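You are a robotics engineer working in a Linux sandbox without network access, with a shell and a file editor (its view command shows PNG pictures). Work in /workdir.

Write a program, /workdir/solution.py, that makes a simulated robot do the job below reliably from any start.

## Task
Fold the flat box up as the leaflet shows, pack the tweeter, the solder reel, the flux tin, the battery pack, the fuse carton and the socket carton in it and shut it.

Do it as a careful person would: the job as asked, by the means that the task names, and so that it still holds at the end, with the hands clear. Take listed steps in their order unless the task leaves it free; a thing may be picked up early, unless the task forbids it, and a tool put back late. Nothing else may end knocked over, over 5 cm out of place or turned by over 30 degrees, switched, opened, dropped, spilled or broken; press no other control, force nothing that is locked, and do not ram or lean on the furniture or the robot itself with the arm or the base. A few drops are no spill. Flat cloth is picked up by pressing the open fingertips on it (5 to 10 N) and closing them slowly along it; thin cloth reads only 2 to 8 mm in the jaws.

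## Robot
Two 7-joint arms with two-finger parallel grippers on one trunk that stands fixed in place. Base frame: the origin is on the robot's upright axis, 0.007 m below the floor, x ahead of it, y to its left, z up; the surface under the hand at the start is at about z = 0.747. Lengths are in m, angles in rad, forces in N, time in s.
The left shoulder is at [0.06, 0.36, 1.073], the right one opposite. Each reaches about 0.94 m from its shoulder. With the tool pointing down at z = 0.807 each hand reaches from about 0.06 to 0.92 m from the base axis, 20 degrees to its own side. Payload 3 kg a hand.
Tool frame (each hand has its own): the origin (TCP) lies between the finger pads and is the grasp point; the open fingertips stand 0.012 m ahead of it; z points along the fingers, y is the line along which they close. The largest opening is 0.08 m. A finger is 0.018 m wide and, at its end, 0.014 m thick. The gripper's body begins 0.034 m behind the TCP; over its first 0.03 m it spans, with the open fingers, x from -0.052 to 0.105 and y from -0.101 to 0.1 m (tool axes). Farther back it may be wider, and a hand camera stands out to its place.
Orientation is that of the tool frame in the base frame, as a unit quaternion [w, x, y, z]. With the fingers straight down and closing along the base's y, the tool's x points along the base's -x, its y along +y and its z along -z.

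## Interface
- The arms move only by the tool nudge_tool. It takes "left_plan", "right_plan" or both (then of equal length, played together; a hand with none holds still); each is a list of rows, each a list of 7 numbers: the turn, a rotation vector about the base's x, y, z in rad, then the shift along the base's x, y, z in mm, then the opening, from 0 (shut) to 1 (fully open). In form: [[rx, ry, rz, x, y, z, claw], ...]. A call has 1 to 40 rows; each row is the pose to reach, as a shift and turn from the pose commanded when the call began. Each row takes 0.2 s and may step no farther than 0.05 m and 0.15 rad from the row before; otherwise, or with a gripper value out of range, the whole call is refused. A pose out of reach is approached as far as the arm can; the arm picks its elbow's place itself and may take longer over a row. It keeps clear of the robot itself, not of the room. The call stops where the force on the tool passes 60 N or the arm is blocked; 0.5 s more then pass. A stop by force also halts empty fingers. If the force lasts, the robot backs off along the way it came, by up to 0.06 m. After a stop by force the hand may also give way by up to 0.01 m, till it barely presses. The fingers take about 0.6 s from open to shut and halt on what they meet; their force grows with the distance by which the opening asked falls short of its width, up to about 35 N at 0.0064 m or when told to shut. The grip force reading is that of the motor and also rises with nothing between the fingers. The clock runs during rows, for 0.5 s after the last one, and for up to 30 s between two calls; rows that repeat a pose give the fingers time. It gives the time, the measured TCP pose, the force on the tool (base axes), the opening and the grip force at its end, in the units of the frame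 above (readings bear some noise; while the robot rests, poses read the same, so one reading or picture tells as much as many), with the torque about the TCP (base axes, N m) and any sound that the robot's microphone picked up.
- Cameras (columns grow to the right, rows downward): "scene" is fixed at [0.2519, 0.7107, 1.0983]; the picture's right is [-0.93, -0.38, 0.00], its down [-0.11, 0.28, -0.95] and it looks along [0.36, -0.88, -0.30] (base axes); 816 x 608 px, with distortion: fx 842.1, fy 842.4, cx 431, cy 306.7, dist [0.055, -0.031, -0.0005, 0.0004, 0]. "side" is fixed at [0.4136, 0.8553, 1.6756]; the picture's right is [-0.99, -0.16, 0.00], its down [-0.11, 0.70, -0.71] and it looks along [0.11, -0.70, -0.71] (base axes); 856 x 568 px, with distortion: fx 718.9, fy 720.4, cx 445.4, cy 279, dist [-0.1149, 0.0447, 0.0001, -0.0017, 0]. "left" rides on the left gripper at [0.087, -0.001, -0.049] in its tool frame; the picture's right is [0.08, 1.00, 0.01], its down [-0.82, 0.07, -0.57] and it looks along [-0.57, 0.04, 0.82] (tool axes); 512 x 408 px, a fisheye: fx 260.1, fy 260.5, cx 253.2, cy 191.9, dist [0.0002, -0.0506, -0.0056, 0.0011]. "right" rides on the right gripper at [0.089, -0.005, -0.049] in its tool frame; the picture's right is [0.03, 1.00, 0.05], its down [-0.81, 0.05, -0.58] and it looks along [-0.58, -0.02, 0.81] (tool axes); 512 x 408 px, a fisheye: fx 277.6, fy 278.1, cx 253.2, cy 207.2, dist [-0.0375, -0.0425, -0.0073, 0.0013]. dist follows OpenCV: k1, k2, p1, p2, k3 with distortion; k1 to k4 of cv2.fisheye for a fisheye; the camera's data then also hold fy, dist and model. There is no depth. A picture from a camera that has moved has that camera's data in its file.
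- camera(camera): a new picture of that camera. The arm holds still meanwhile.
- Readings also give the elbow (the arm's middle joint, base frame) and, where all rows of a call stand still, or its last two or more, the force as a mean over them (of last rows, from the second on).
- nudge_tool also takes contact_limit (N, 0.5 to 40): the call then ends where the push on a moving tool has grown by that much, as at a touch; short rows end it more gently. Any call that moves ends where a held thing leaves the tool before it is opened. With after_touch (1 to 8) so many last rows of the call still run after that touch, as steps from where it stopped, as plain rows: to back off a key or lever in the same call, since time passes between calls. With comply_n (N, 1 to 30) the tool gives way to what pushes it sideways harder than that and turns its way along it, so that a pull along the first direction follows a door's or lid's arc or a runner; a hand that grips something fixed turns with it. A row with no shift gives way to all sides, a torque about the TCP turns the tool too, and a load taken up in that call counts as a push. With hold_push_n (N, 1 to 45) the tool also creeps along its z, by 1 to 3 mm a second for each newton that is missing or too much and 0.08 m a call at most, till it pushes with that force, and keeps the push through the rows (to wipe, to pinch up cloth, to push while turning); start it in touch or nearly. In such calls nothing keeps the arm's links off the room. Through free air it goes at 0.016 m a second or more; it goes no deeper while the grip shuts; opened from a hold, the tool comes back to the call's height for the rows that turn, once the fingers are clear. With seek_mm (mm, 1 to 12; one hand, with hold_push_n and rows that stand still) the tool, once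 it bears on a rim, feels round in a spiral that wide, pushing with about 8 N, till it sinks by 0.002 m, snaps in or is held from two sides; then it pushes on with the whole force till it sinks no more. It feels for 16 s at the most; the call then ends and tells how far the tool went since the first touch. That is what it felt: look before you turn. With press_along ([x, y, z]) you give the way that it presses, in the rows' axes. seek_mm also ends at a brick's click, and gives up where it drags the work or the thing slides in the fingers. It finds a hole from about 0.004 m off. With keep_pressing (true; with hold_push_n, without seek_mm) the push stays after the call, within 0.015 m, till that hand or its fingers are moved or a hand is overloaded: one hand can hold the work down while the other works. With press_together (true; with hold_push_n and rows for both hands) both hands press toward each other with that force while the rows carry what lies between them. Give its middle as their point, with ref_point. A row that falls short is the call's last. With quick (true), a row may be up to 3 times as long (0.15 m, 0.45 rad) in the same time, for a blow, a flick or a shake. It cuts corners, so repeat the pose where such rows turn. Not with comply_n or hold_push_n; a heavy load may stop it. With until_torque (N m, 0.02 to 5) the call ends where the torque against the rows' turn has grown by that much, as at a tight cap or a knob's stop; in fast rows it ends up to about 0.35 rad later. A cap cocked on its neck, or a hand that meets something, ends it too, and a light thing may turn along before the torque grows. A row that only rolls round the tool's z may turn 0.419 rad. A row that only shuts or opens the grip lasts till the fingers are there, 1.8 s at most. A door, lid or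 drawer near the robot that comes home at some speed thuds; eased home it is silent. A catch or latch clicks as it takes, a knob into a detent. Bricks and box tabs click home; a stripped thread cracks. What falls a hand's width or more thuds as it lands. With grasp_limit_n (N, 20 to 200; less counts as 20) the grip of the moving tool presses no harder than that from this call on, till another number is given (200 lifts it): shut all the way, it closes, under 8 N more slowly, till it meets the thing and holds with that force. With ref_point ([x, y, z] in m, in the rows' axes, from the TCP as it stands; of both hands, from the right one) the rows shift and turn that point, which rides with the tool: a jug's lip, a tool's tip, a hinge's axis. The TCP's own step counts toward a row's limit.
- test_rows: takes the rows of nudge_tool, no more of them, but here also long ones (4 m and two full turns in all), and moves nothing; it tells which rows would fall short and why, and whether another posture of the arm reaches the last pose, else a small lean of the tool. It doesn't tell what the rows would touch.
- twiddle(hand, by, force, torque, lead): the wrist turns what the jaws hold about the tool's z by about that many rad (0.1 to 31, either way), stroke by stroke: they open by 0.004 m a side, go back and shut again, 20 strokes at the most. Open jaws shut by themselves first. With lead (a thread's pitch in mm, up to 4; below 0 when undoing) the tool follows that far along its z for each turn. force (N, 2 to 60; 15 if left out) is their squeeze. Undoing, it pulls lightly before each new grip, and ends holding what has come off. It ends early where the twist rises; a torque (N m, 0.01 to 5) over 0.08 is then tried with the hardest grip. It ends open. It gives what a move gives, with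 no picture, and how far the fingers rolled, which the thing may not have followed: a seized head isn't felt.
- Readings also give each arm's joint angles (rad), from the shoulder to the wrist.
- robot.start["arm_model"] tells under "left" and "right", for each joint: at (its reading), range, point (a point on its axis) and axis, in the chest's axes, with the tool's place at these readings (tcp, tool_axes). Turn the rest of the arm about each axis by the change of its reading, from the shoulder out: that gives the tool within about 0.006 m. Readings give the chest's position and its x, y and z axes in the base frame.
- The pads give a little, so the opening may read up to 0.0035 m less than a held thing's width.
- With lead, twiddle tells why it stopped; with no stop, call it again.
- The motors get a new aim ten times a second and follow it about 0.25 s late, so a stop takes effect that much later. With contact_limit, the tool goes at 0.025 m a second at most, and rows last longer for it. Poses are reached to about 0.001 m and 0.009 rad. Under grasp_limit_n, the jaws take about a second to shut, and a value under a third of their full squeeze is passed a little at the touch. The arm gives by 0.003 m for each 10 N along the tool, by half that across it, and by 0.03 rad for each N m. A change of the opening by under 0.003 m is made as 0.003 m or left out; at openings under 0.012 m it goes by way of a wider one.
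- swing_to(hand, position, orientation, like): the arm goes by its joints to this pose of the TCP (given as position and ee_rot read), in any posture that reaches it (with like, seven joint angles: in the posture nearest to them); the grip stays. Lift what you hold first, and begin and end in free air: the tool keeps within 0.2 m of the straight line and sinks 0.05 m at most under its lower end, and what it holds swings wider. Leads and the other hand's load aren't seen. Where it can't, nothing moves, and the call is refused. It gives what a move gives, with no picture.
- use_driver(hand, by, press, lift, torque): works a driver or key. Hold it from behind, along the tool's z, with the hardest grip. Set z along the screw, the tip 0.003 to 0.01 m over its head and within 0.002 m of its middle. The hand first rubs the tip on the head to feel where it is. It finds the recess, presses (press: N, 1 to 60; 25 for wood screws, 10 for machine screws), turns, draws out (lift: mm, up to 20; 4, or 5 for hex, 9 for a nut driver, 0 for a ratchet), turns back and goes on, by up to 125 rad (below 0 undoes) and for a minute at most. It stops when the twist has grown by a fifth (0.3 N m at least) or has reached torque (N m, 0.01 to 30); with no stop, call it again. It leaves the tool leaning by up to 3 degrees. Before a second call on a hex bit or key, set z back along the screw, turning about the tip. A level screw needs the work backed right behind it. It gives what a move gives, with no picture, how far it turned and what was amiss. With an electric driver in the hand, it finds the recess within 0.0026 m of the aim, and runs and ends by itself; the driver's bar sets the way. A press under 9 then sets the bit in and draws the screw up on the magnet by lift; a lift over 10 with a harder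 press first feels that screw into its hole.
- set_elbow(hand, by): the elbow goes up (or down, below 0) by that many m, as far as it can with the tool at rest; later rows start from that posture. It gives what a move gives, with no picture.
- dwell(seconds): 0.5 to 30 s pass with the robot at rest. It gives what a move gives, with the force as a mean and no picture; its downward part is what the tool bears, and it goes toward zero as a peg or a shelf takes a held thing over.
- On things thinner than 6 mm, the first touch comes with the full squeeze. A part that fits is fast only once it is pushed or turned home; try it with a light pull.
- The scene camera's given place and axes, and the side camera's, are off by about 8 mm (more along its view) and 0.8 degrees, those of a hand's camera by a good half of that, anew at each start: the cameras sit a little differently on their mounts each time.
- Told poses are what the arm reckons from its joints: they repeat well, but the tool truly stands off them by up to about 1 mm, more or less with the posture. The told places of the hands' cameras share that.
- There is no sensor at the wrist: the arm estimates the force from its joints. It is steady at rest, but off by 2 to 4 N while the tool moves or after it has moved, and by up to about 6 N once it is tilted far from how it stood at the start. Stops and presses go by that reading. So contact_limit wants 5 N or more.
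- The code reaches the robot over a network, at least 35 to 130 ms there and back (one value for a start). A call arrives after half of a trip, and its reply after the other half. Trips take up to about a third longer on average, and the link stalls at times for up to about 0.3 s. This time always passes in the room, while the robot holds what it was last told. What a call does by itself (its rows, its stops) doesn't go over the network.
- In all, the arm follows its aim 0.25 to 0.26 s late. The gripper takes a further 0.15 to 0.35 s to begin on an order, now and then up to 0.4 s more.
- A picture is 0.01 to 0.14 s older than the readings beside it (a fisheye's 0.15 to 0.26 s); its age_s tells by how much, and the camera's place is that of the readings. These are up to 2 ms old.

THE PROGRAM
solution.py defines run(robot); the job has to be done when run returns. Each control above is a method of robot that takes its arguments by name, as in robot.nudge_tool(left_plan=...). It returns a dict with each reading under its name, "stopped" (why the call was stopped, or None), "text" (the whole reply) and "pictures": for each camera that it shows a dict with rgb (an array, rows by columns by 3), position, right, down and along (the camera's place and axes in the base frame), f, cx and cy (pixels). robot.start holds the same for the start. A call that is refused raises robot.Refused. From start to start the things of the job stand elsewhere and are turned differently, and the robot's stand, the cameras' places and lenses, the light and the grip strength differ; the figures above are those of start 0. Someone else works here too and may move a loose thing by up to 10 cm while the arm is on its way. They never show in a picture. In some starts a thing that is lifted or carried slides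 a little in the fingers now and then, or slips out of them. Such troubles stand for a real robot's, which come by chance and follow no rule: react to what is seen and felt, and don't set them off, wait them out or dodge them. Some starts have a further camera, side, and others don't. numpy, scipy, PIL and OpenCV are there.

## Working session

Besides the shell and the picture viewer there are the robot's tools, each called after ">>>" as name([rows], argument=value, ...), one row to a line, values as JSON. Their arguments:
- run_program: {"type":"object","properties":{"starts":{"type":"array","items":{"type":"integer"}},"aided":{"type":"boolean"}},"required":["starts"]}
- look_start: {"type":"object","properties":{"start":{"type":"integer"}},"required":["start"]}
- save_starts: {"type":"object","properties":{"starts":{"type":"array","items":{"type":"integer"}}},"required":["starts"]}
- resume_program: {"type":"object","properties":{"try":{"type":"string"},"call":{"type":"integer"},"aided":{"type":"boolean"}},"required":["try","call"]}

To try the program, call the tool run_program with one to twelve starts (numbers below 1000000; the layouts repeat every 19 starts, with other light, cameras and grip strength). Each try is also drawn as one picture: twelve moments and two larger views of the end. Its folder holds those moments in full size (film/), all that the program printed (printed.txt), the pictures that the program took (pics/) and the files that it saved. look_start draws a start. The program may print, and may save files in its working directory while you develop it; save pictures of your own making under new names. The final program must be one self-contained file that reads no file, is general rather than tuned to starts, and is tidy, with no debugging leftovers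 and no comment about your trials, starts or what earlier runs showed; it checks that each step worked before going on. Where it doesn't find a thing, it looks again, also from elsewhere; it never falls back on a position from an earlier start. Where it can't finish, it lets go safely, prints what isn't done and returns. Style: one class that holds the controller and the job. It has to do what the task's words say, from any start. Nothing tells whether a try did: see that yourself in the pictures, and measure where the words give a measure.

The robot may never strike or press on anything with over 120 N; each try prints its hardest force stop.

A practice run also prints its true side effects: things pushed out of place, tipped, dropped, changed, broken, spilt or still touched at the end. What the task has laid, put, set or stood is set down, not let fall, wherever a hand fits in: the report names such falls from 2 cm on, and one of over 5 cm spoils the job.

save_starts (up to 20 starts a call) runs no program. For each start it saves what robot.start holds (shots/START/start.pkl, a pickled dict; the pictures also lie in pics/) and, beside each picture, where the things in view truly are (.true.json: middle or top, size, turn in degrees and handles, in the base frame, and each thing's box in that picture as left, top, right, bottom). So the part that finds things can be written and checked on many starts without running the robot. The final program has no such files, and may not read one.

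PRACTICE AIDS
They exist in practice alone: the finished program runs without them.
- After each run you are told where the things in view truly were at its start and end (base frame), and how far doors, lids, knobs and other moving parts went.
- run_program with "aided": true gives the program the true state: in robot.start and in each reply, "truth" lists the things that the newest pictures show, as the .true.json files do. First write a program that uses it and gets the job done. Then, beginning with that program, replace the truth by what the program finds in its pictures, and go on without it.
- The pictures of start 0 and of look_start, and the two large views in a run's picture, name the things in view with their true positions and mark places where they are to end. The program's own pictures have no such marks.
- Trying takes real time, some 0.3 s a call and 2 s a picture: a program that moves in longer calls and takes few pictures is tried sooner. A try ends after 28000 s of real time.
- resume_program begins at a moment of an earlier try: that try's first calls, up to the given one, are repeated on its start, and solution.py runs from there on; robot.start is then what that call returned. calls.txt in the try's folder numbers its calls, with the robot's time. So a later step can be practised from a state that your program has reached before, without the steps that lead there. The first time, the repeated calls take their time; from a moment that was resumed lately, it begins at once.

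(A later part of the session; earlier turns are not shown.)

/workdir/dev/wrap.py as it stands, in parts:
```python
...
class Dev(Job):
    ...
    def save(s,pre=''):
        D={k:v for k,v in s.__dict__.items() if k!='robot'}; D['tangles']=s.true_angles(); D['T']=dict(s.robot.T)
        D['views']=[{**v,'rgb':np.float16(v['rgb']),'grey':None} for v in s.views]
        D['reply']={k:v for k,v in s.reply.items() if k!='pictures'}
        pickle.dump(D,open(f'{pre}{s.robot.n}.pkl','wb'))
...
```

>>> run_program(starts=[13300,14251,15202,16165,17116,18067,19018])

```text
start 13300: the program ran to its end; ended at 1849 s after 1008 calls; force stops 0; side effects: none; picture: runs/150_start13300/film.png
truly, at the start (base frame, m): flat box middle [0.524, 0.015, 0.748], turned 165.0 degrees; tweeter middle [0.661, -0.309, 0.758], turned 138.0 degrees; flat box inside top [0.524, 0.013, 0.75], turned 165.0 degrees; solder reel middle [0.635, 0.259, 0.757], turned -100.0 degrees; flux tin middle [0.458, 0.216, 0.756], turned -141.0 degrees; battery pack middle [0.785, 0.122, 0.755], turned -19.0 degrees; fuse carton middle [0.508, -0.397, 0.755], turned 33.0 degrees; socket carton middle [0.581, -0.432, 0.757], turned 171.0 degrees; flat box front wall middle [0.551, 0.115, 0.748], turned to -0.0 degrees (shut 90.0, open 0.0); flat box wall top middle [0.558, 0.14, 0.748], turned to -0.0 degrees (shut 90.0, open 0.0); flat box right front ear middle [0.437, 0.149, 0.748], turned to -0.0 degrees (shut 90.0, open 0.0); flat box inner wall middle [0.565, 0.165, 0.748], turned to 0.0 degrees (shut 90.0, open 0.0); flat box right side middle [0.409, 0.046, 0.748], turned to 0.0 degrees (shut 90.0, open 0.0); flat box left front ear middle [0.667, 0.087, 0.748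], turned to -0.0 degrees (shut 90.0, open 0.0); flat box left side middle [0.64, -0.016, 0.748], turned to 0.0 degrees (shut 90.0, open 0.0); flat box back wall middle [0.497, -0.086, 0.748], turned to -0.0 degrees (shut 90.0, open 0.0)
truly, at the end (base frame, m): flat box middle [0.557, 0.056, 0.748], turned 178.0 degrees; tweeter middle [0.556, 0.015, 0.761], turned 129.0 degrees; flat box inside top [0.557, 0.054, 0.75], turned 178.0 degrees; solder reel middle [0.605, 0.015, 0.76], turned -128.0 degrees; flux tin middle [0.507, 0.017, 0.759], turned -86.0 degrees; battery pack middle [0.556, 0.078, 0.758], turned -3.0 degrees; fuse carton middle [0.499, 0.081, 0.758], turned -2.0 degrees; socket carton middle [0.614, 0.076, 0.76], turned 177.0 degrees; flat box lid middle [0.557, 0.048, 0.792], turned to 93.7 degrees (shut 90.0, open 0.0); flat box wall top middle [0.56, 0.134, 0.794], turned to 74.3 degrees (shut 90.0, open 0.0); flat box lid flap middle [0.56, 0.126, 0.772], turned to 86.0 degrees (shut 90.0, open 0.0); flat box inner wall middle [0.56, 0.13, 0.773], turned to 104.5 degrees (shut 90.0, open 0.0); flat box front wall middle [0.56, 0.137, 0.771], turned to 89.6 degrees (shut 90.0, open 0.0); flat box right lid wing middle [0.464, 0.055, 0.775], turned to 87.5 degrees (shut 90.0, open 0.0); flat box left lid wing middle [0.65, 0.048, 0.775], turned to 87.5 degrees (shut 90.0, open 0.0); flat box right front ear middle [0.492, 0.136, 0.771], turned to 89.6 degrees (shut 90.0, open 0.0)
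truly, parts that move: flat box front wall turns from 90 (shut) to 0 (open) degrees: -0 at the start, -0.2 to 93.6 on the way, 89.6 at the end; flat box wall top turns from 90 (shut) to 0 (open) degrees: -0 at the start, -0.1 to 82.5 on the way, 74.3 at the end; flat box right front ear turns from 90 (shut) to 0 (open) degrees: -0 at the start, -19.9 to 140.6 on the way, 89.6 at the end; flat box inner wall turns from 90 (shut) to 0 (open) degrees: 0 at the start, 0 to 122.4 on the way, 104.5 at the end; flat box right side turns from 90 (shut) to 0 (open) degrees: 0 at the start, 0 to 145.2 on the way, 89.3 at the end; flat box left front ear turns from 90 (shut) to 0 (open) degrees: -0 at the start, -17.1 to 139.7 on the way, 89.6 at the end; flat box left side turns from 90 (shut) to 0 (open) degrees: 0 at the start, 0 to 144 on the way, 89.3 at the end; flat box back wall turns from 90 (shut) to 0 (open) degrees: -0 at the start, -0.1 to 90.6 on the way, 87.3 at the end
The box is folded, packed and shut.

start 14251: the program ran to its end; ended at 1888 s after 1115 calls; force stops 0; side effects: none; picture: runs/150_start14251/film.png
truly, at the start (base frame, m): flat box middle [0.558, 0.194, 0.75], turned 145.0 degrees; tweeter middle [0.531, -0.247, 0.758], turned -88.0 degrees; flat box inside top [0.557, 0.193, 0.751], turned 145.0 degrees; solder reel middle [0.562, 0.428, 0.758], turned -79.0 degrees; flux tin middle [0.453, -0.296, 0.757], turned -30.0 degrees; battery pack middle [0.378, 0.327, 0.756], turned 62.0 degrees; fuse carton middle [0.639, 0.432, 0.758], turned -68.0 degrees; socket carton middle [0.649, -0.369, 0.758], turned 143.0 degrees; flat box wall top middle [0.632, 0.301, 0.75], turned to -0.0 degrees (shut 90.0,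 open 0.0); flat box inner wall middle [0.646, 0.322, 0.75], turned to 0.0 degrees (shut 90.0, open 0.0); flat box front wall middle [0.617, 0.28, 0.75], turned to -0.0 degrees (shut 90.0, open 0.0); flat box right front ear middle [0.521, 0.35, 0.75], turned to -0.0 degrees (shut 90.0, open 0.0); flat box left front ear middle [0.716, 0.214, 0.75], turned to -0.0 degrees (shut 90.0, open 0.0); flat box right side middle [0.46, 0.262, 0.75], turned to 0.0 degrees (shut 90.0, open 0.0); flat box left side middle [0.656, 0.126, 0.75], turned to 0.0 degrees (shut 90.0, open 0.0); leaflet middle [0.857, 0.198, 0.881], turned -79.0 degrees
truly, at the end (base frame, m): flat box middle [0.557, 0.025, 0.75], turned -174.0 degrees; tweeter middle [0.562, -0.016, 0.761], turned -97.0 degrees; flat box inside top [0.557, 0.023, 0.751], turned -174.0 degrees; solder reel middle [0.61, -0.008, 0.761], turned -111.0 degrees; flux tin middle [0.511, -0.02, 0.76], turned 2.0 degrees; battery pack middle [0.553, 0.048, 0.759], turned 6.0 degrees; fuse carton middle [0.498, 0.04, 0.761], turned -174.0 degrees; socket carton middle [0.611, 0.054, 0.761], turned -174.0 degrees; flat box lid middle [0.557, 0.018, 0.795], turned to 92.8 degrees (shut 90.0, open 0.0); flat box wall top middle [0.549, 0.103, 0.795], turned to 84.1 degrees (shut 90.0, open 0.0); flat box lid flap middle [0.55, 0.095, 0.776], turned to 86.8 degrees (shut 90.0, open 0.0); flat box inner wall middle [0.549, 0.099, 0.773], turned to 94.9 degrees (shut 90.0, open 0.0); flat box front wall middle [0.548, 0.106, 0.772], turned to 89.4 degrees (shut 90.0, open 0.0); flat box right lid wing middle [0.465, 0.011, 0.777], turned to 87.4 degrees (shut 90.0, open 0.0); flat box left lid wing middle [0.649, 0.03, 0.777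], turned to 87.4 degrees (shut 90.0, open 0.0); flat box right front ear middle [0.481, 0.096, 0.773], turned to 89.6 degrees (shut 90.0, open 0.0)
truly, parts that move: flat box wall top turns from 90 (shut) to 0 (open) degrees: -0 at the start, -0 to 98.9 on the way, 84.1 at the end; flat box inner wall turns from 90 (shut) to 0 (open) degrees: 0 at the start, 0 to 108 on the way, 94.9 at the end; flat box front wall turns from 90 (shut) to 0 (open) degrees: -0 at the start, -0 to 93.8 on the way, 89.4 at the end; flat box right front ear turns from 90 (shut) to 0 (open) degrees: -0 at the start, -18.6 to 140.8 on the way, 89.6 at the end; flat box left front ear turns from 90 (shut) to 0 (open) degrees: -0 at the start, -17.6 to 136.2 on the way, 89.6 at the end; flat box right side turns from 90 (shut) to 0 (open) degrees: 0 at the start, 0 to 144.6 on the way, 89.1 at the end; flat box left side turns from 90 (shut) to 0 (open) degrees: 0 at the start, 0 to 144.2 on the way, 89.1 at the end; flat box right back ear turns from 90 (shut) to 0 (open) degrees: 0 at the start, -19 to 158.4 on the way, 90.1 at the end
The box is folded, packed and shut.

start 15202: the program ran to its end; ended at 1979 s after 1057 calls; force stops 1, the hardest at 60 N; side effects: none; picture: runs/150_start15202/film.png
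truly, at the start (base frame, m): flat box middle [0.519, -0.024, 0.74], turned -169.0 degrees; tweeter middle [0.42, 0.284, 0.749], turned -144.0 degrees; flat box inside top [0.519, -0.025, 0.741], turned -169.0 degrees; solder reel middle [0.726, 0.275, 0.748], turned -28.0 degrees; flux tin middle [0.607, 0.236, 0.747], turned -136.0 degrees; battery pack middle [0.564, -0.469, 0.746], turned -157.0 degrees; fuse carton middle [0.742, -0.351, 0.747], turned 104.0 degrees; socket carton middle [0.7, -0.451, 0.748], turned 147.0 degrees; flat box lid flap middle [0.574, -0.316, 0.74], turned to 0.0 degrees (shut 90.0, open 0.0); flat box left front ear middle [0.616, 0.103, 0.74], turned to -0.0 degrees (shut 90.0, open 0.0); flat box inner wall middle [0.49, 0.129, 0.74], turned to 0.0 degrees (shut 90.0, open 0.0); flat box wall top middle [0.495, 0.104, 0.74], turned to -0.0 degrees (shut 90.0, open 0.0); flat box lid middle [0.557, -0.224, 0.74], turned to 0.0 degrees (shut 90.0, open 0.0); flat box front wall middle [0.5, 0.079, 0.74], turned to -0.0 degrees (shut 90.0, open 0.0); flat box right lid wing middle [0.45, -0.247, 0.74], turned to 0.0 degrees (shut 90.0, open 0.0); flat box left lid wing middle [0.665, -0.206, 0.74], turned to 0.0 degrees (shut 90.0, open 0.0)
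truly, at the end (base frame, m): flat box middle [0.56, 0.056, 0.74], turned -179.0 degrees; tweeter middle [0.556, 0.016, 0.752], turned -135.0 degrees; flat box inside top [0.561, 0.054, 0.741], turned -179.0 degrees; solder reel middle [0.604, 0.018, 0.751], turned -55.0 degrees; flux tin middle [0.505, 0.02, 0.75], turned -92.0 degrees; battery pack middle [0.556, 0.079, 0.749], turned 179.0 degrees; fuse carton middle [0.503, 0.079, 0.75], turned -179.0 degrees; socket carton middle [0.616, 0.08, 0.751], turned -179.0 degrees; flat box lid middle [0.561, 0.049, 0.786], turned to 92.2 degrees (shut 90.0, open 0.0); flat box wall top middle [0.559, 0.134, 0.785], turned to 86.0 degrees (shut 90.0, open 0.0); flat box lid flap middle [0.559, 0.126, 0.768], turned to 87.2 degrees (shut 90.0, open 0.0); flat box inner wall middle [0.559, 0.13, 0.763], turned to 93.0 degrees (shut 90.0, open 0.0); flat box front wall middle [0.559, 0.138, 0.762], turned to 89.4 degrees (shut 90.0, open 0.0); flat box right lid wing middle [0.468, 0.05, 0.768], turned to 87.4 degrees (shut 90.0, open 0.0); flat box left lid wing middle [0.653, 0.053, 0.768], turned to 87.4 degrees (shut 90.0, open 0.0); flat box right front ear middle [0.491, 0.133, 0.763], turned to 89.6 degrees (shut 90.0, open 0.0)
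truly, parts that move: flat box lid flap turns from 90 (shut) to 0 (open) degrees: 0 at the start, 0 to 123.8 on the way, 87.2 at the end; flat box left front ear turns from 90 (shut) to 0 (open) degrees: -0 at the start, -17.8 to 138.1 on the way, 89.6 at the end; flat box inner wall turns from 90 (shut) to 0 (open) degrees: 0 at the start, 0 to 110.3 on the way, 93 at the end; flat box wall top turns from 90 (shut) to 0 (open) degrees: -0 at the start, -0 to 98.3 on the way, 86 at the end; flat box lid turns from 90 (shut) to 0 (open) degrees: 0 at the start, -0.3 to 92.2 on the way, 92.2 at the end; flat box front wall turns from 90 (shut) to 0 (open) degrees: -0 at the start, -0 to 93.9 on the way, 89.4 at the end; flat box right lid wing turns from 90 (shut) to 0 (open) degrees: 0 at the start, 0 to 115.1 on the way, 87.4 at the end; flat box left lid wing turns from 90 (shut) to 0 (open) degrees: 0 at the start, 0 to 110.3 on the way, 87.4 at the end
Setback in folding the far side: stopped in row 3 (left hand): the force on the tool passed its limit at 60 N (the readings are from after the stop); the commanded pose is now the measured one
The box is folded, packed and shut.

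start 16165: the program ran to its end; ended at 2286 s after 1209 calls; force stops 0; side effects: none; picture: runs/150_start16165/film.png
truly, at the start (base frame, m): flat box middle [0.625, -0.066, 0.749], turned -172.0 degrees; tweeter middle [0.507, 0.227, 0.757], turned -139.0 degrees; flat box inside top [0.626, -0.068, 0.75], turned -172.0 degrees; solder reel middle [0.694, -0.443, 0.758], turned 102.0 degrees; flux tin middle [0.763, 0.136, 0.756], turned -8.0 degrees; battery pack middle [0.554, -0.494, 0.756], turned 16.0 degrees; fuse carton middle [0.66, 0.265, 0.756], turned 53.0 degrees; socket carton middle [0.5, -0.303, 0.757], turned 67.0 degrees; flat box right lid wing middle [0.546, -0.285, 0.749], turned to 0.0 degrees (shut 90.0, open 0.0); flat box right back ear middle [0.522, -0.185, 0.749], turned to 0.0 degrees (shut 90.0, open 0.0); flat box lid middle [0.654, -0.267, 0.749], turned to 0.0 degrees (shut 90.0, open 0.0); flat box back wall middle [0.64, -0.169, 0.749], turned to -0.0 degrees (shut 90.0, open 0.0); flat box lid flap middle [0.667, -0.361, 0.749], turned to 0.0 degrees (shut 90.0, open 0.0); flat box inner wall middle [0.604, 0.088, 0.749], turned to 0.0 degrees (shut 90.0, open 0.0); flat box wall top middle [0.607, 0.063, 0.749], turned to -0.0 degrees (shut 90.0, open 0.0); flat box right front ear middle [0.493, 0.023, 0.749], turned to -0.0 degrees (shut 90.0, open 0.0)
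truly, at the end (base frame, m): flat box middle [0.561, 0.056, 0.749], turned -179.0 degrees; tweeter middle [0.562, 0.015, 0.76], turned -117.0 degrees; flat box inside top [0.561, 0.054, 0.75], turned -179.0 degrees; solder reel middle [0.609, 0.02, 0.761], turned 77.0 degrees; flux tin middle [0.511, 0.017, 0.759], turned 35.0 degrees; battery pack middle [0.558, 0.08, 0.759], turned 1.0 degrees; fuse carton middle [0.501, 0.081, 0.759], turned 0.0 degrees; socket carton middle [0.617, 0.081, 0.76], turned 0.0 degrees; flat box lid middle [0.561, 0.049, 0.794], turned to 93.0 degrees (shut 90.0, open 0.0); flat box wall top middle [0.56, 0.134, 0.794], turned to 87.5 degrees (shut 90.0, open 0.0); flat box lid flap middle [0.56, 0.126, 0.775], turned to 86.5 degrees (shut 90.0, open 0.0); flat box inner wall middle [0.56, 0.131, 0.772], turned to 91.6 degrees (shut 90.0, open 0.0); flat box front wall middle [0.56, 0.138, 0.771], turned to 89.3 degrees (shut 90.0, open 0.0); flat box left lid wing middle [0.654, 0.052, 0.776], turned to 87.5 degrees (shut 90.0, open 0.0); flat box right lid wing middle [0.468, 0.051, 0.776], turned to 87.5 degrees (shut 90.0, open 0.0); flat box left front ear middle [0.628, 0.135, 0.772], turned to 89.6 degrees (shut 90.0, open 0.0)
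truly, parts that move: flat box right lid wing turns from 90 (shut) to 0 (open) degrees: 0 at the start, 0 to 111.5 on the way, 87.5 at the end; flat box right back ear turns from 90 (shut) to 0 (open) degrees: 0 at the start, -18.7 to 157.3 on the way, 89.3 at the end; flat box lid turns from 90 (shut) to 0 (open) degrees: 0 at the start, 0 to 93 on the way, 93 at the end; flat box back wall turns from 90 (shut) to 0 (open) degrees: -0 at the start, -0 to 90.6 on the way, 87.1 at the end; flat box lid flap turns from 90 (shut) to 0 (open) degrees: 0 at the start, 0 to 122.6 on the way, 86.5 at the end; flat box inner wall turns from 90 (shut) to 0 (open) degrees: 0 at the start, 0 to 109.1 on the way, 91.6 at the end; flat box wall top turns from 90 (shut) to 0 (open) degrees: -0 at the start, -0 to 98.4 on the way, 87.5 at the end; flat box right front ear turns from 90 (shut) to 0 (open) degrees: -0 at the start, -18.3 to 139.8 on the way, 89.6 at the end
Setback in moving the solder reel aside: the solder reel was missed
The box is folded, packed and shut.

start 17116: the program ran to its end; ended at 3023 s after 1583 calls; force stops 0; side effects: none; picture: runs/150_start17116/film.png
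truly, at the start (base frame, m): flat box middle [0.563, 0.021, 0.742], turned -173.0 degrees; tweeter middle [0.629, -0.316, 0.752], turned 96.0 degrees; flat box inside top [0.563, 0.02, 0.743], turned -173.0 degrees; solder reel middle [0.476, 0.327, 0.75], turned 78.0 degrees; flux tin middle [0.56, -0.401, 0.749], turned 67.0 degrees; battery pack middle [0.645, -0.414, 0.748], turned -15.0 degrees; fuse carton middle [0.582, 0.405, 0.749], turned 172.0 degrees; socket carton middle [0.407, 0.272, 0.75], turned -101.0 degrees; flat box right lid wing middle [0.479, -0.196, 0.742], turned to 0.0 degrees (shut 90.0, open 0.0); flat box inner wall middle [0.545, 0.176, 0.742], turned to 0.0 degrees (shut 90.0, open 0.0); flat box lid middle [0.587, -0.181, 0.742], turned to 0.0 degrees (shut 90.0, open 0.0); flat box wall top middle [0.548, 0.15, 0.742], turned to -0.0 degrees (shut 90.0, open 0.0); flat box lid flap middle [0.598, -0.275, 0.742], turned to 0.0 degrees (shut 90.0, open 0.0); flat box front wall middle [0.551, 0.125, 0.742], turned to -0.0 degrees (shut 90.0, open 0.0); flat box right back ear middle [0.457, -0.096, 0.742], turned to 0.0 degrees (shut 90.0, open 0.0); flat box right front ear middle [0.432, 0.113, 0.742], turned to -0.0 degrees (shut 90.0, open 0.0)
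truly, at the end (base frame, m): flat box middle [0.553, 0.055, 0.742], turned -175.0 degrees; tweeter middle [0.557, 0.013, 0.755], turned 102.0 degrees; flat box inside top [0.553, 0.053, 0.743], turned -175.0 degrees; solder reel middle [0.604, 0.021, 0.753], turned 48.0 degrees; flux tin middle [0.507, 0.011, 0.752], turned 107.0 degrees; battery pack middle [0.55, 0.075, 0.751], turned 5.0 degrees; fuse carton middle [0.494, 0.071, 0.752], turned 5.0 degrees; socket carton middle [0.612, 0.08, 0.753], turned 4.0 degrees; flat box lid middle [0.553, 0.048, 0.785], turned to 93.9 degrees (shut 90.0, open 0.0); flat box wall top middle [0.546, 0.133, 0.787], turned to 85.7 degrees (shut 90.0, open 0.0); flat box lid flap middle [0.547, 0.125, 0.765], turned to 85.7 degrees (shut 90.0, open 0.0); flat box inner wall middle [0.547, 0.129, 0.765], turned to 93.4 degrees (shut 90.0, open 0.0); flat box front wall middle [0.546, 0.137, 0.764], turned to 89.4 degrees (shut 90.0, open 0.0); flat box left lid wing middle [0.646, 0.058, 0.768], turned to 87.5 degrees (shut 90.0, open 0.0); flat box left front ear middle [0.614, 0.139, 0.765], turned to 89.6 degrees (shut 90.0, open 0.0); flat box right lid wing middle [0.461, 0.043, 0.768], turned to 87.5 degrees (shut 90.0, open 0.0)
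truly, parts that move: flat box right lid wing turns from 90 (shut) to 0 (open) degrees: 0 at the start, 0 to 118.1 on the way, 87.5 at the end; flat box inner wall turns from 90 (shut) to 0 (open) degrees: 0 at the start, 0 to 109.8 on the way, 93.4 at the end; flat box lid turns from 90 (shut) to 0 (open) degrees: 0 at the start, -0.1 to 93.9 on the way, 93.9 at the end; flat box wall top turns from 90 (shut) to 0 (open) degrees: -0 at the start, -0 to 99.2 on the way, 85.7 at the end; flat box lid flap turns from 90 (shut) to 0 (open) degrees: 0 at the start, 0 to 123.9 on the way, 85.7 at the end; flat box front wall turns from 90 (shut) to 0 (open) degrees: -0 at the start, -0 to 93.6 on the way, 89.4 at the end; flat box right back ear turns from 90 (shut) to 0 (open) degrees: 0 at the start, -9.7 to 157.5 on the way, 89.4 at the end; flat box right front ear turns from 90 (shut) to 0 (open) degrees: -0 at the start, -9.5 to 139.5 on the way, 89.6 at the end
The box is folded, packed and shut.

start 18067: the program ran to its end; ended at 2670 s after 1418 calls; force stops 0; side effects: none; picture: runs/150_start18067/film.png
truly, at the start (base frame, m): flat box middle [0.537, 0.028, 0.733], turned -178.0 degrees; tweeter middle [0.383, -0.386, 0.742], turned 95.0 degrees; flat box inside top [0.537, 0.026, 0.734], turned -178.0 degrees; solder reel middle [0.482, 0.296, 0.741], turned 94.0 degrees; flux tin middle [0.77, 0.231, 0.74], turned 97.0 degrees; battery pack middle [0.617, -0.356, 0.739], turned -167.0 degrees; fuse carton middle [0.397, -0.219, 0.741], turned 92.0 degrees; socket carton middle [0.686, 0.33, 0.742], turned 131.0 degrees; flat box left lid wing middle [0.652, -0.175, 0.733], turned to 0.0 degrees (shut 90.0, open 0.0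); flat box lid middle [0.543, -0.175, 0.733], turned to 0.0 degrees (shut 90.0, open 0.0); flat box lid flap middle [0.545, -0.27, 0.733], turned to 0.0 degrees (shut 90.0, open 0.0); flat box inner wall middle [0.533, 0.184, 0.733], turned to 0.0 degrees (shut 90.0, open 0.0); flat box back wall middle [0.54, -0.076, 0.733], turned to -0.0 degrees (shut 90.0, open 0.0); flat box wall top middle [0.534, 0.158, 0.733], turned to -0.0 degrees (shut 90.0, open 0.0); flat box left back ear middle [0.659, -0.072, 0.733], turned to 0.0 degrees (shut 90.0, open 0.0); flat box front wall middle [0.534, 0.132, 0.733], turned to -0.0 degrees (shut 90.0, open 0.0)
truly, at the end (base frame, m): flat box middle [0.551, 0.055, 0.733], turned 176.0 degrees; tweeter middle [0.549, 0.014, 0.745], turned 91.0 degrees; flat box inside top [0.551, 0.053, 0.734], turned 176.0 degrees; solder reel middle [0.597, 0.013, 0.744], turned 67.0 degrees; flux tin middle [0.501, 0.019, 0.743], turned 178.0 degrees; battery pack middle [0.55, 0.076, 0.742], turned 176.0 degrees; fuse carton middle [0.493, 0.08, 0.744], turned -4.0 degrees; socket carton middle [0.611, 0.071, 0.745], turned -4.0 degrees; flat box lid middle [0.551, 0.048, 0.775], turned to 94.9 degrees (shut 90.0, open 0.0); flat box wall top middle [0.557, 0.133, 0.778], turned to 85.1 degrees (shut 90.0, open 0.0); flat box inner wall middle [0.557, 0.129, 0.756], turned to 93.9 degrees (shut 90.0, open 0.0); flat box lid flap middle [0.556, 0.125, 0.753], turned to 84.8 degrees (shut 90.0, open 0.0); flat box front wall middle [0.557, 0.136, 0.755], turned to 89.4 degrees (shut 90.0, open 0.0); flat box left front ear middle [0.625, 0.128, 0.755], turned to 89.6 degrees (shut 90.0, open 0.0); flat box right front ear middle [0.489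, 0.138, 0.755], turned to 89.6 degrees (shut 90.0, open 0.0); flat box left lid wing middle [0.643, 0.043, 0.757], turned to 87.6 degrees (shut 90.0, open 0.0)
truly, parts that move: flat box left lid wing turns from 90 (shut) to 0 (open) degrees: 0 at the start, 0 to 103.6 on the way, 87.6 at the end; flat box lid turns from 90 (shut) to 0 (open) degrees: 0 at the start, -0.1 to 94.9 on the way, 94.9 at the end; flat box lid flap turns from 90 (shut) to 0 (open) degrees: 0 at the start, 0 to 124.5 on the way, 84.8 at the end; flat box inner wall turns from 90 (shut) to 0 (open) degrees: 0 at the start, 0 to 109.2 on the way, 93.9 at the end; flat box back wall turns from 90 (shut) to 0 (open) degrees: -0 at the start, -0.1 to 90.6 on the way, 87.4 at the end; flat box wall top turns from 90 (shut) to 0 (open) degrees: -0 at the start, -0 to 99.1 on the way, 85.1 at the end; flat box left back ear turns from 90 (shut) to 0 (open) degrees: 0 at the start, -8.1 to 156.7 on the way, 89.5 at the end; flat box front wall turns from 90 (shut) to 0 (open) degrees: -0 at the start, -0 to 93.6 on the way, 89.4 at the end
The box is folded, packed and shut.

start 19018: the program ran to its end; ended at 2844 s after 1515 calls; force stops 0; side effects: none; picture: runs/150_start19018/film.png
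truly, at the start (base frame, m): flat box middle [0.567, 0.058, 0.739], turned 137.0 degrees; tweeter middle [0.49, 0.313, 0.748], turned 67.0 degrees; flat box inside top [0.566, 0.057, 0.74], turned 137.0 degrees; solder reel middle [0.658, -0.327, 0.747], turned -33.0 degrees; flux tin middle [0.739, -0.334, 0.746], turned -22.0 degrees; battery pack middle [0.755, 0.306, 0.745], turned -126.0 degrees; fuse carton middle [0.659, 0.33, 0.746], turned 45.0 degrees; socket carton middle [0.495, -0.377, 0.748], turned 42.0 degrees; flat box left lid wing middle [0.507, -0.167, 0.739], turned to 0.0 degrees (shut 90.0, open 0.0); flat box left back ear middle [0.583, -0.099, 0.739], turned to 0.0 degrees (shut 90.0, open 0.0); flat box lid middle [0.429, -0.091, 0.739], turned to -0.0 degrees (shut 90.0, open 0.0); flat box back wall middle [0.496, -0.018, 0.739], turned to -0.0 degrees (shut 90.0, open 0.0); flat box lid flap middle [0.364, -0.16, 0.739], turned to 0.0 degrees (shut 90.0, open 0.0); flat box right front ear middle [0.552, 0.217, 0.739], turned to -0.0 degrees (shut 90.0, open 0.0); flat box left side middle [0.654, -0.023, 0.739], turned to 0.0 degrees (shut 90.0, open 0.0); flat box right side middle [0.48, 0.139, 0.739], turned to 0.0 degrees (shut 90.0, open 0.0)
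truly, at the end (base frame, m): flat box middle [0.568, 0.057, 0.739], turned -175.0 degrees; tweeter middle [0.571, 0.014, 0.751], turned 82.0 degrees; flat box inside top [0.568, 0.055, 0.74], turned -175.0 degrees; solder reel middle [0.619, 0.023, 0.75], turned -65.0 degrees; flux tin middle [0.517, 0.018, 0.749], turned 17.0 degrees; battery pack middle [0.564, 0.077, 0.748], turned -177.0 degrees; fuse carton middle [0.508, 0.073, 0.749], turned 5.0 degrees; socket carton middle [0.621, 0.082, 0.751], turned 5.0 degrees; flat box lid middle [0.569, 0.05, 0.782], turned to 93.5 degrees (shut 90.0, open 0.0); flat box wall top middle [0.562, 0.135, 0.784], turned to 84.5 degrees (shut 90.0, open 0.0); flat box lid flap middle [0.562, 0.127, 0.762], turned to 86.2 degrees (shut 90.0, open 0.0); flat box inner wall middle [0.562, 0.131, 0.762], turned to 94.5 degrees (shut 90.0, open 0.0); flat box front wall middle [0.562, 0.138, 0.761], turned to 89.4 degrees (shut 90.0, open 0.0); flat box right lid wing middle [0.476, 0.045, 0.765], turned to 87.5 degrees (shut 90.0, open 0.0); flat box left lid wing middle [0.661, 0.06, 0.765], turned to 87.5 degrees (shut 90.0, open 0.0); flat box right front ear middle [0.494, 0.129, 0.761], turned to 89.6 degrees (shut 90.0, open 0.0)
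truly, parts that move: flat box left lid wing turns from 90 (shut) to 0 (open) degrees: 0 at the start, 0 to 108.2 on the way, 87.5 at the end; flat box left back ear turns from 90 (shut) to 0 (open) degrees: 0 at the start, -11 to 157 on the way, 90.9 at the end; flat box lid turns from 90 (shut) to 0 (open) degrees: -0 at the start, -0 to 93.5 on the way, 93.5 at the end; flat box back wall turns from 90 (shut) to 0 (open) degrees: -0 at the start, -0.1 to 90.7 on the way, 87.7 at the end; flat box lid flap turns from 90 (shut) to 0 (open) degrees: 0 at the start, -0.6 to 124.3 on the way, 86.2 at the end; flat box right front ear turns from 90 (shut) to 0 (open) degrees: -0 at the start, -6.8 to 140.6 on the way, 89.6 at the end; flat box left side turns from 90 (shut) to 0 (open) degrees: 0 at the start, 0 to 142.2 on the way, 89.3 at the end; flat box right side turns from 90 (shut) to 0 (open) degrees: 0 at the start, 0 to 140.1 on the way, 89.4 at the end
Setback in moving the box within reach: stopped in row 24 (right hand): the force on the tool changed by as much as was asked; the commanded pose now lies on the row's line, as far along as the tool got
Setback in moving the solder reel aside: the solder reel was missed
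The box is folded, packed and shut.
```

```bash
cd /workdir && ls runs/150_start13300 runs/150_start13300/film | head -40; for d in runs/150_start*; do echo $d; cat $d/printed.txt; ls $d/pics | grep png | tail -4; done
```

```text
runs/150_start13300:
calls.txt
film
film.png
pics
printed.txt
solution.py

runs/150_start13300/film:
00_0s.png
01_50s.png
02_96s.png
03_172s.png
04_273s.png
05_422s.png
06_617s.png
07_765s.png
08_943s.png
09_1226s.png
10_1508s.png
11_1849s.png
runs/150_start13300
The box is folded, packed and shut.
769_left.png
770_right.png
776_right.png
997_left.png
runs/150_start14251
The box is folded, packed and shut.
958_left.png
962_left.png
963_right.png
975_right.png
runs/150_start15202
Setback in folding the far side: stopped in row 3 (left hand): the force on the tool passed its limit at 60 N (the readings are from after the stop); the commanded pose is now the measured one
The box is folded, packed and shut.
914_left.png
917_left.png
918_right.png
926_right.png
runs/150_start16165
Setback in moving the solder reel aside: the solder reel was missed
The box is folded, packed and shut.
973_left.png
975_left.png
976_right.png
982_right.png
runs/150_start17116
The box is folded, packed and shut.
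638_left.png
880_left.png
881_right.png
888_left.png
runs/150_start18067
The box is folded, packed and shut.
810_left.png
811_right.png
821_right.png
997_left.png
runs/150_start19018
Setback in moving the box within reach: stopped in row 24 (right hand): the force on the tool changed by as much as was asked; the commanded pose now lies on the row's line, as far along as the tool got
Setback in moving the solder reel aside: the solder reel was missed
The box is folded, packed and shut.
980_left.png
984_left.png
985_right.png
993_left.png
```

View /workdir/runs/150_start13300/film.png

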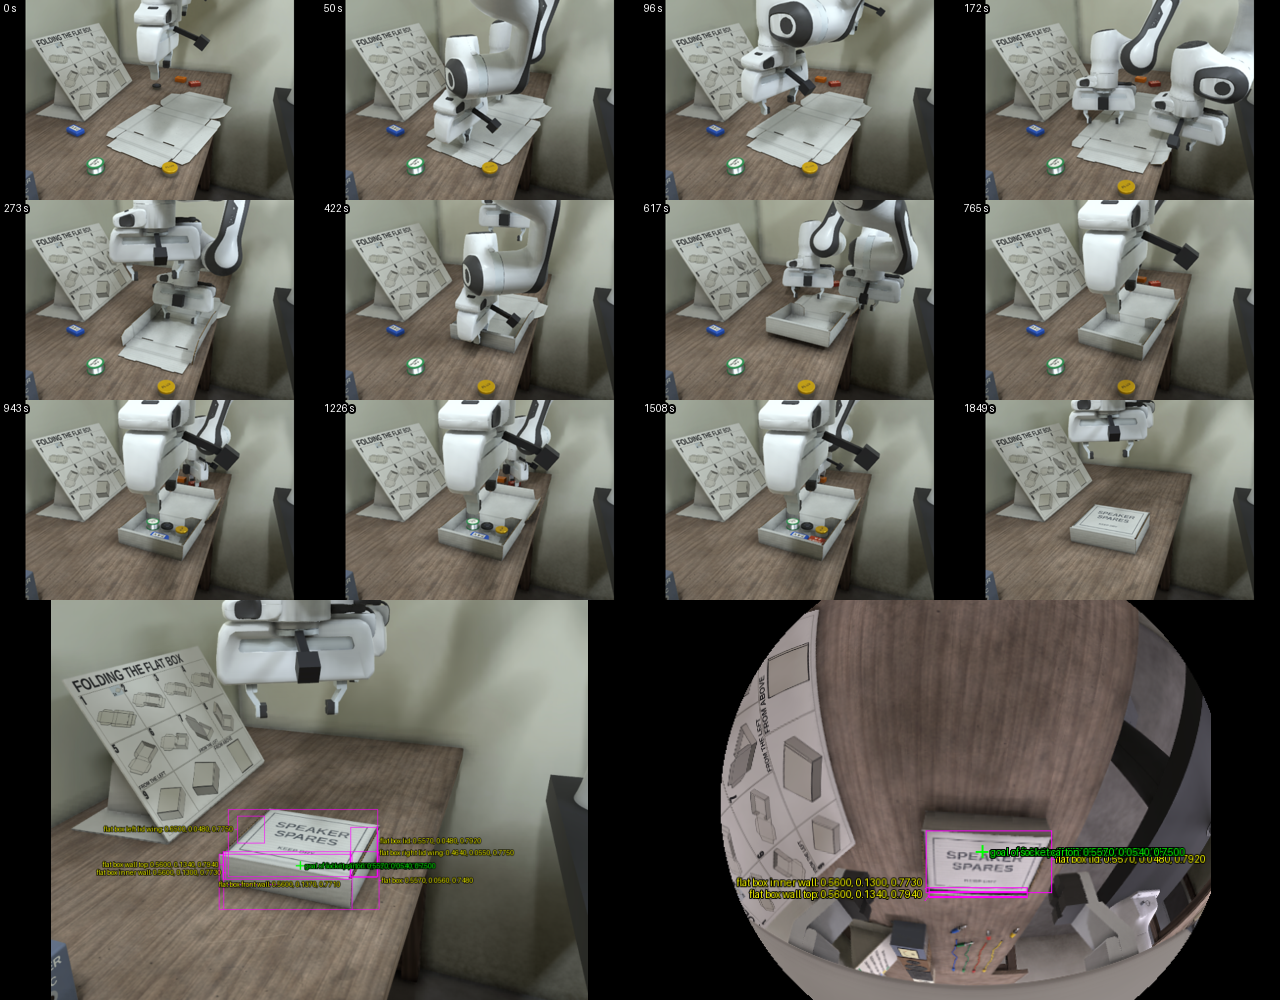

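```bash
cd /workdir && for d in runs/150_start*; do echo $d $(grep -ci click $d/calls.txt); done; head -5 runs/150_start13300/calls.txt | cut -c1-250; grep -n -i "click\|sound" solution.py; python - <<'E'
from PIL import Image, ImageDraw
import glob
ds=sorted(glob.glob('runs/150_start*'))
W=Image.new('RGB',(4*408,2*304))
for i,d in enumerate(ds):
    f=sorted(glob.glob(d+'/film/*.png'))[-1]
    im=Image.open(f).convert('RGB'); print(d,im.size)
    im=im.resize((408,304)); ImageDraw.Draw(im).text((4,4),d[9:],fill=(255,255,0))
    W.paste(im,((i%4)*408,(i//4)*304))
W.save('dev/end150.png')
E
```

```text
runs/150_start13300 0
runs/150_start14251 0
runs/150_start15202 0
runs/150_start16165 0
runs/150_start17116 0
runs/150_start18067 0
runs/150_start19018 0
1 1.5 s swing_to
2 3.0 s swing_to
3 5.5 s nudge_tool
4 5.6 s camera
5 5.7 s camera
642:        self.clicks, self.proud, self.loose = 0, np.inf, tuple(PARTS)
677:            self.clicks += sum(line.count('click') for line in self.reply['text'].splitlines() if line.startswith('heard'))
1063:        if self.clicks:
1203:        """The front wall is locked once both of its tabs have clicked, and it is felt to stand after it was let go."""
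1204:        if self.clicks > 1:
1211:        if self.outcomes and not self.clicks:
1225:        self.clicks, self.outcomes = 0, []
1240:            if self.clicks > 1:
runs/150_start13300 (640, 400)
runs/150_start14251 (640, 400)
runs/150_start15202 (640, 400)
runs/150_start16165 (640, 400)
runs/150_start17116 (640, 400)
runs/150_start18067 (640, 400)
runs/150_start19018 (640, 400)
```

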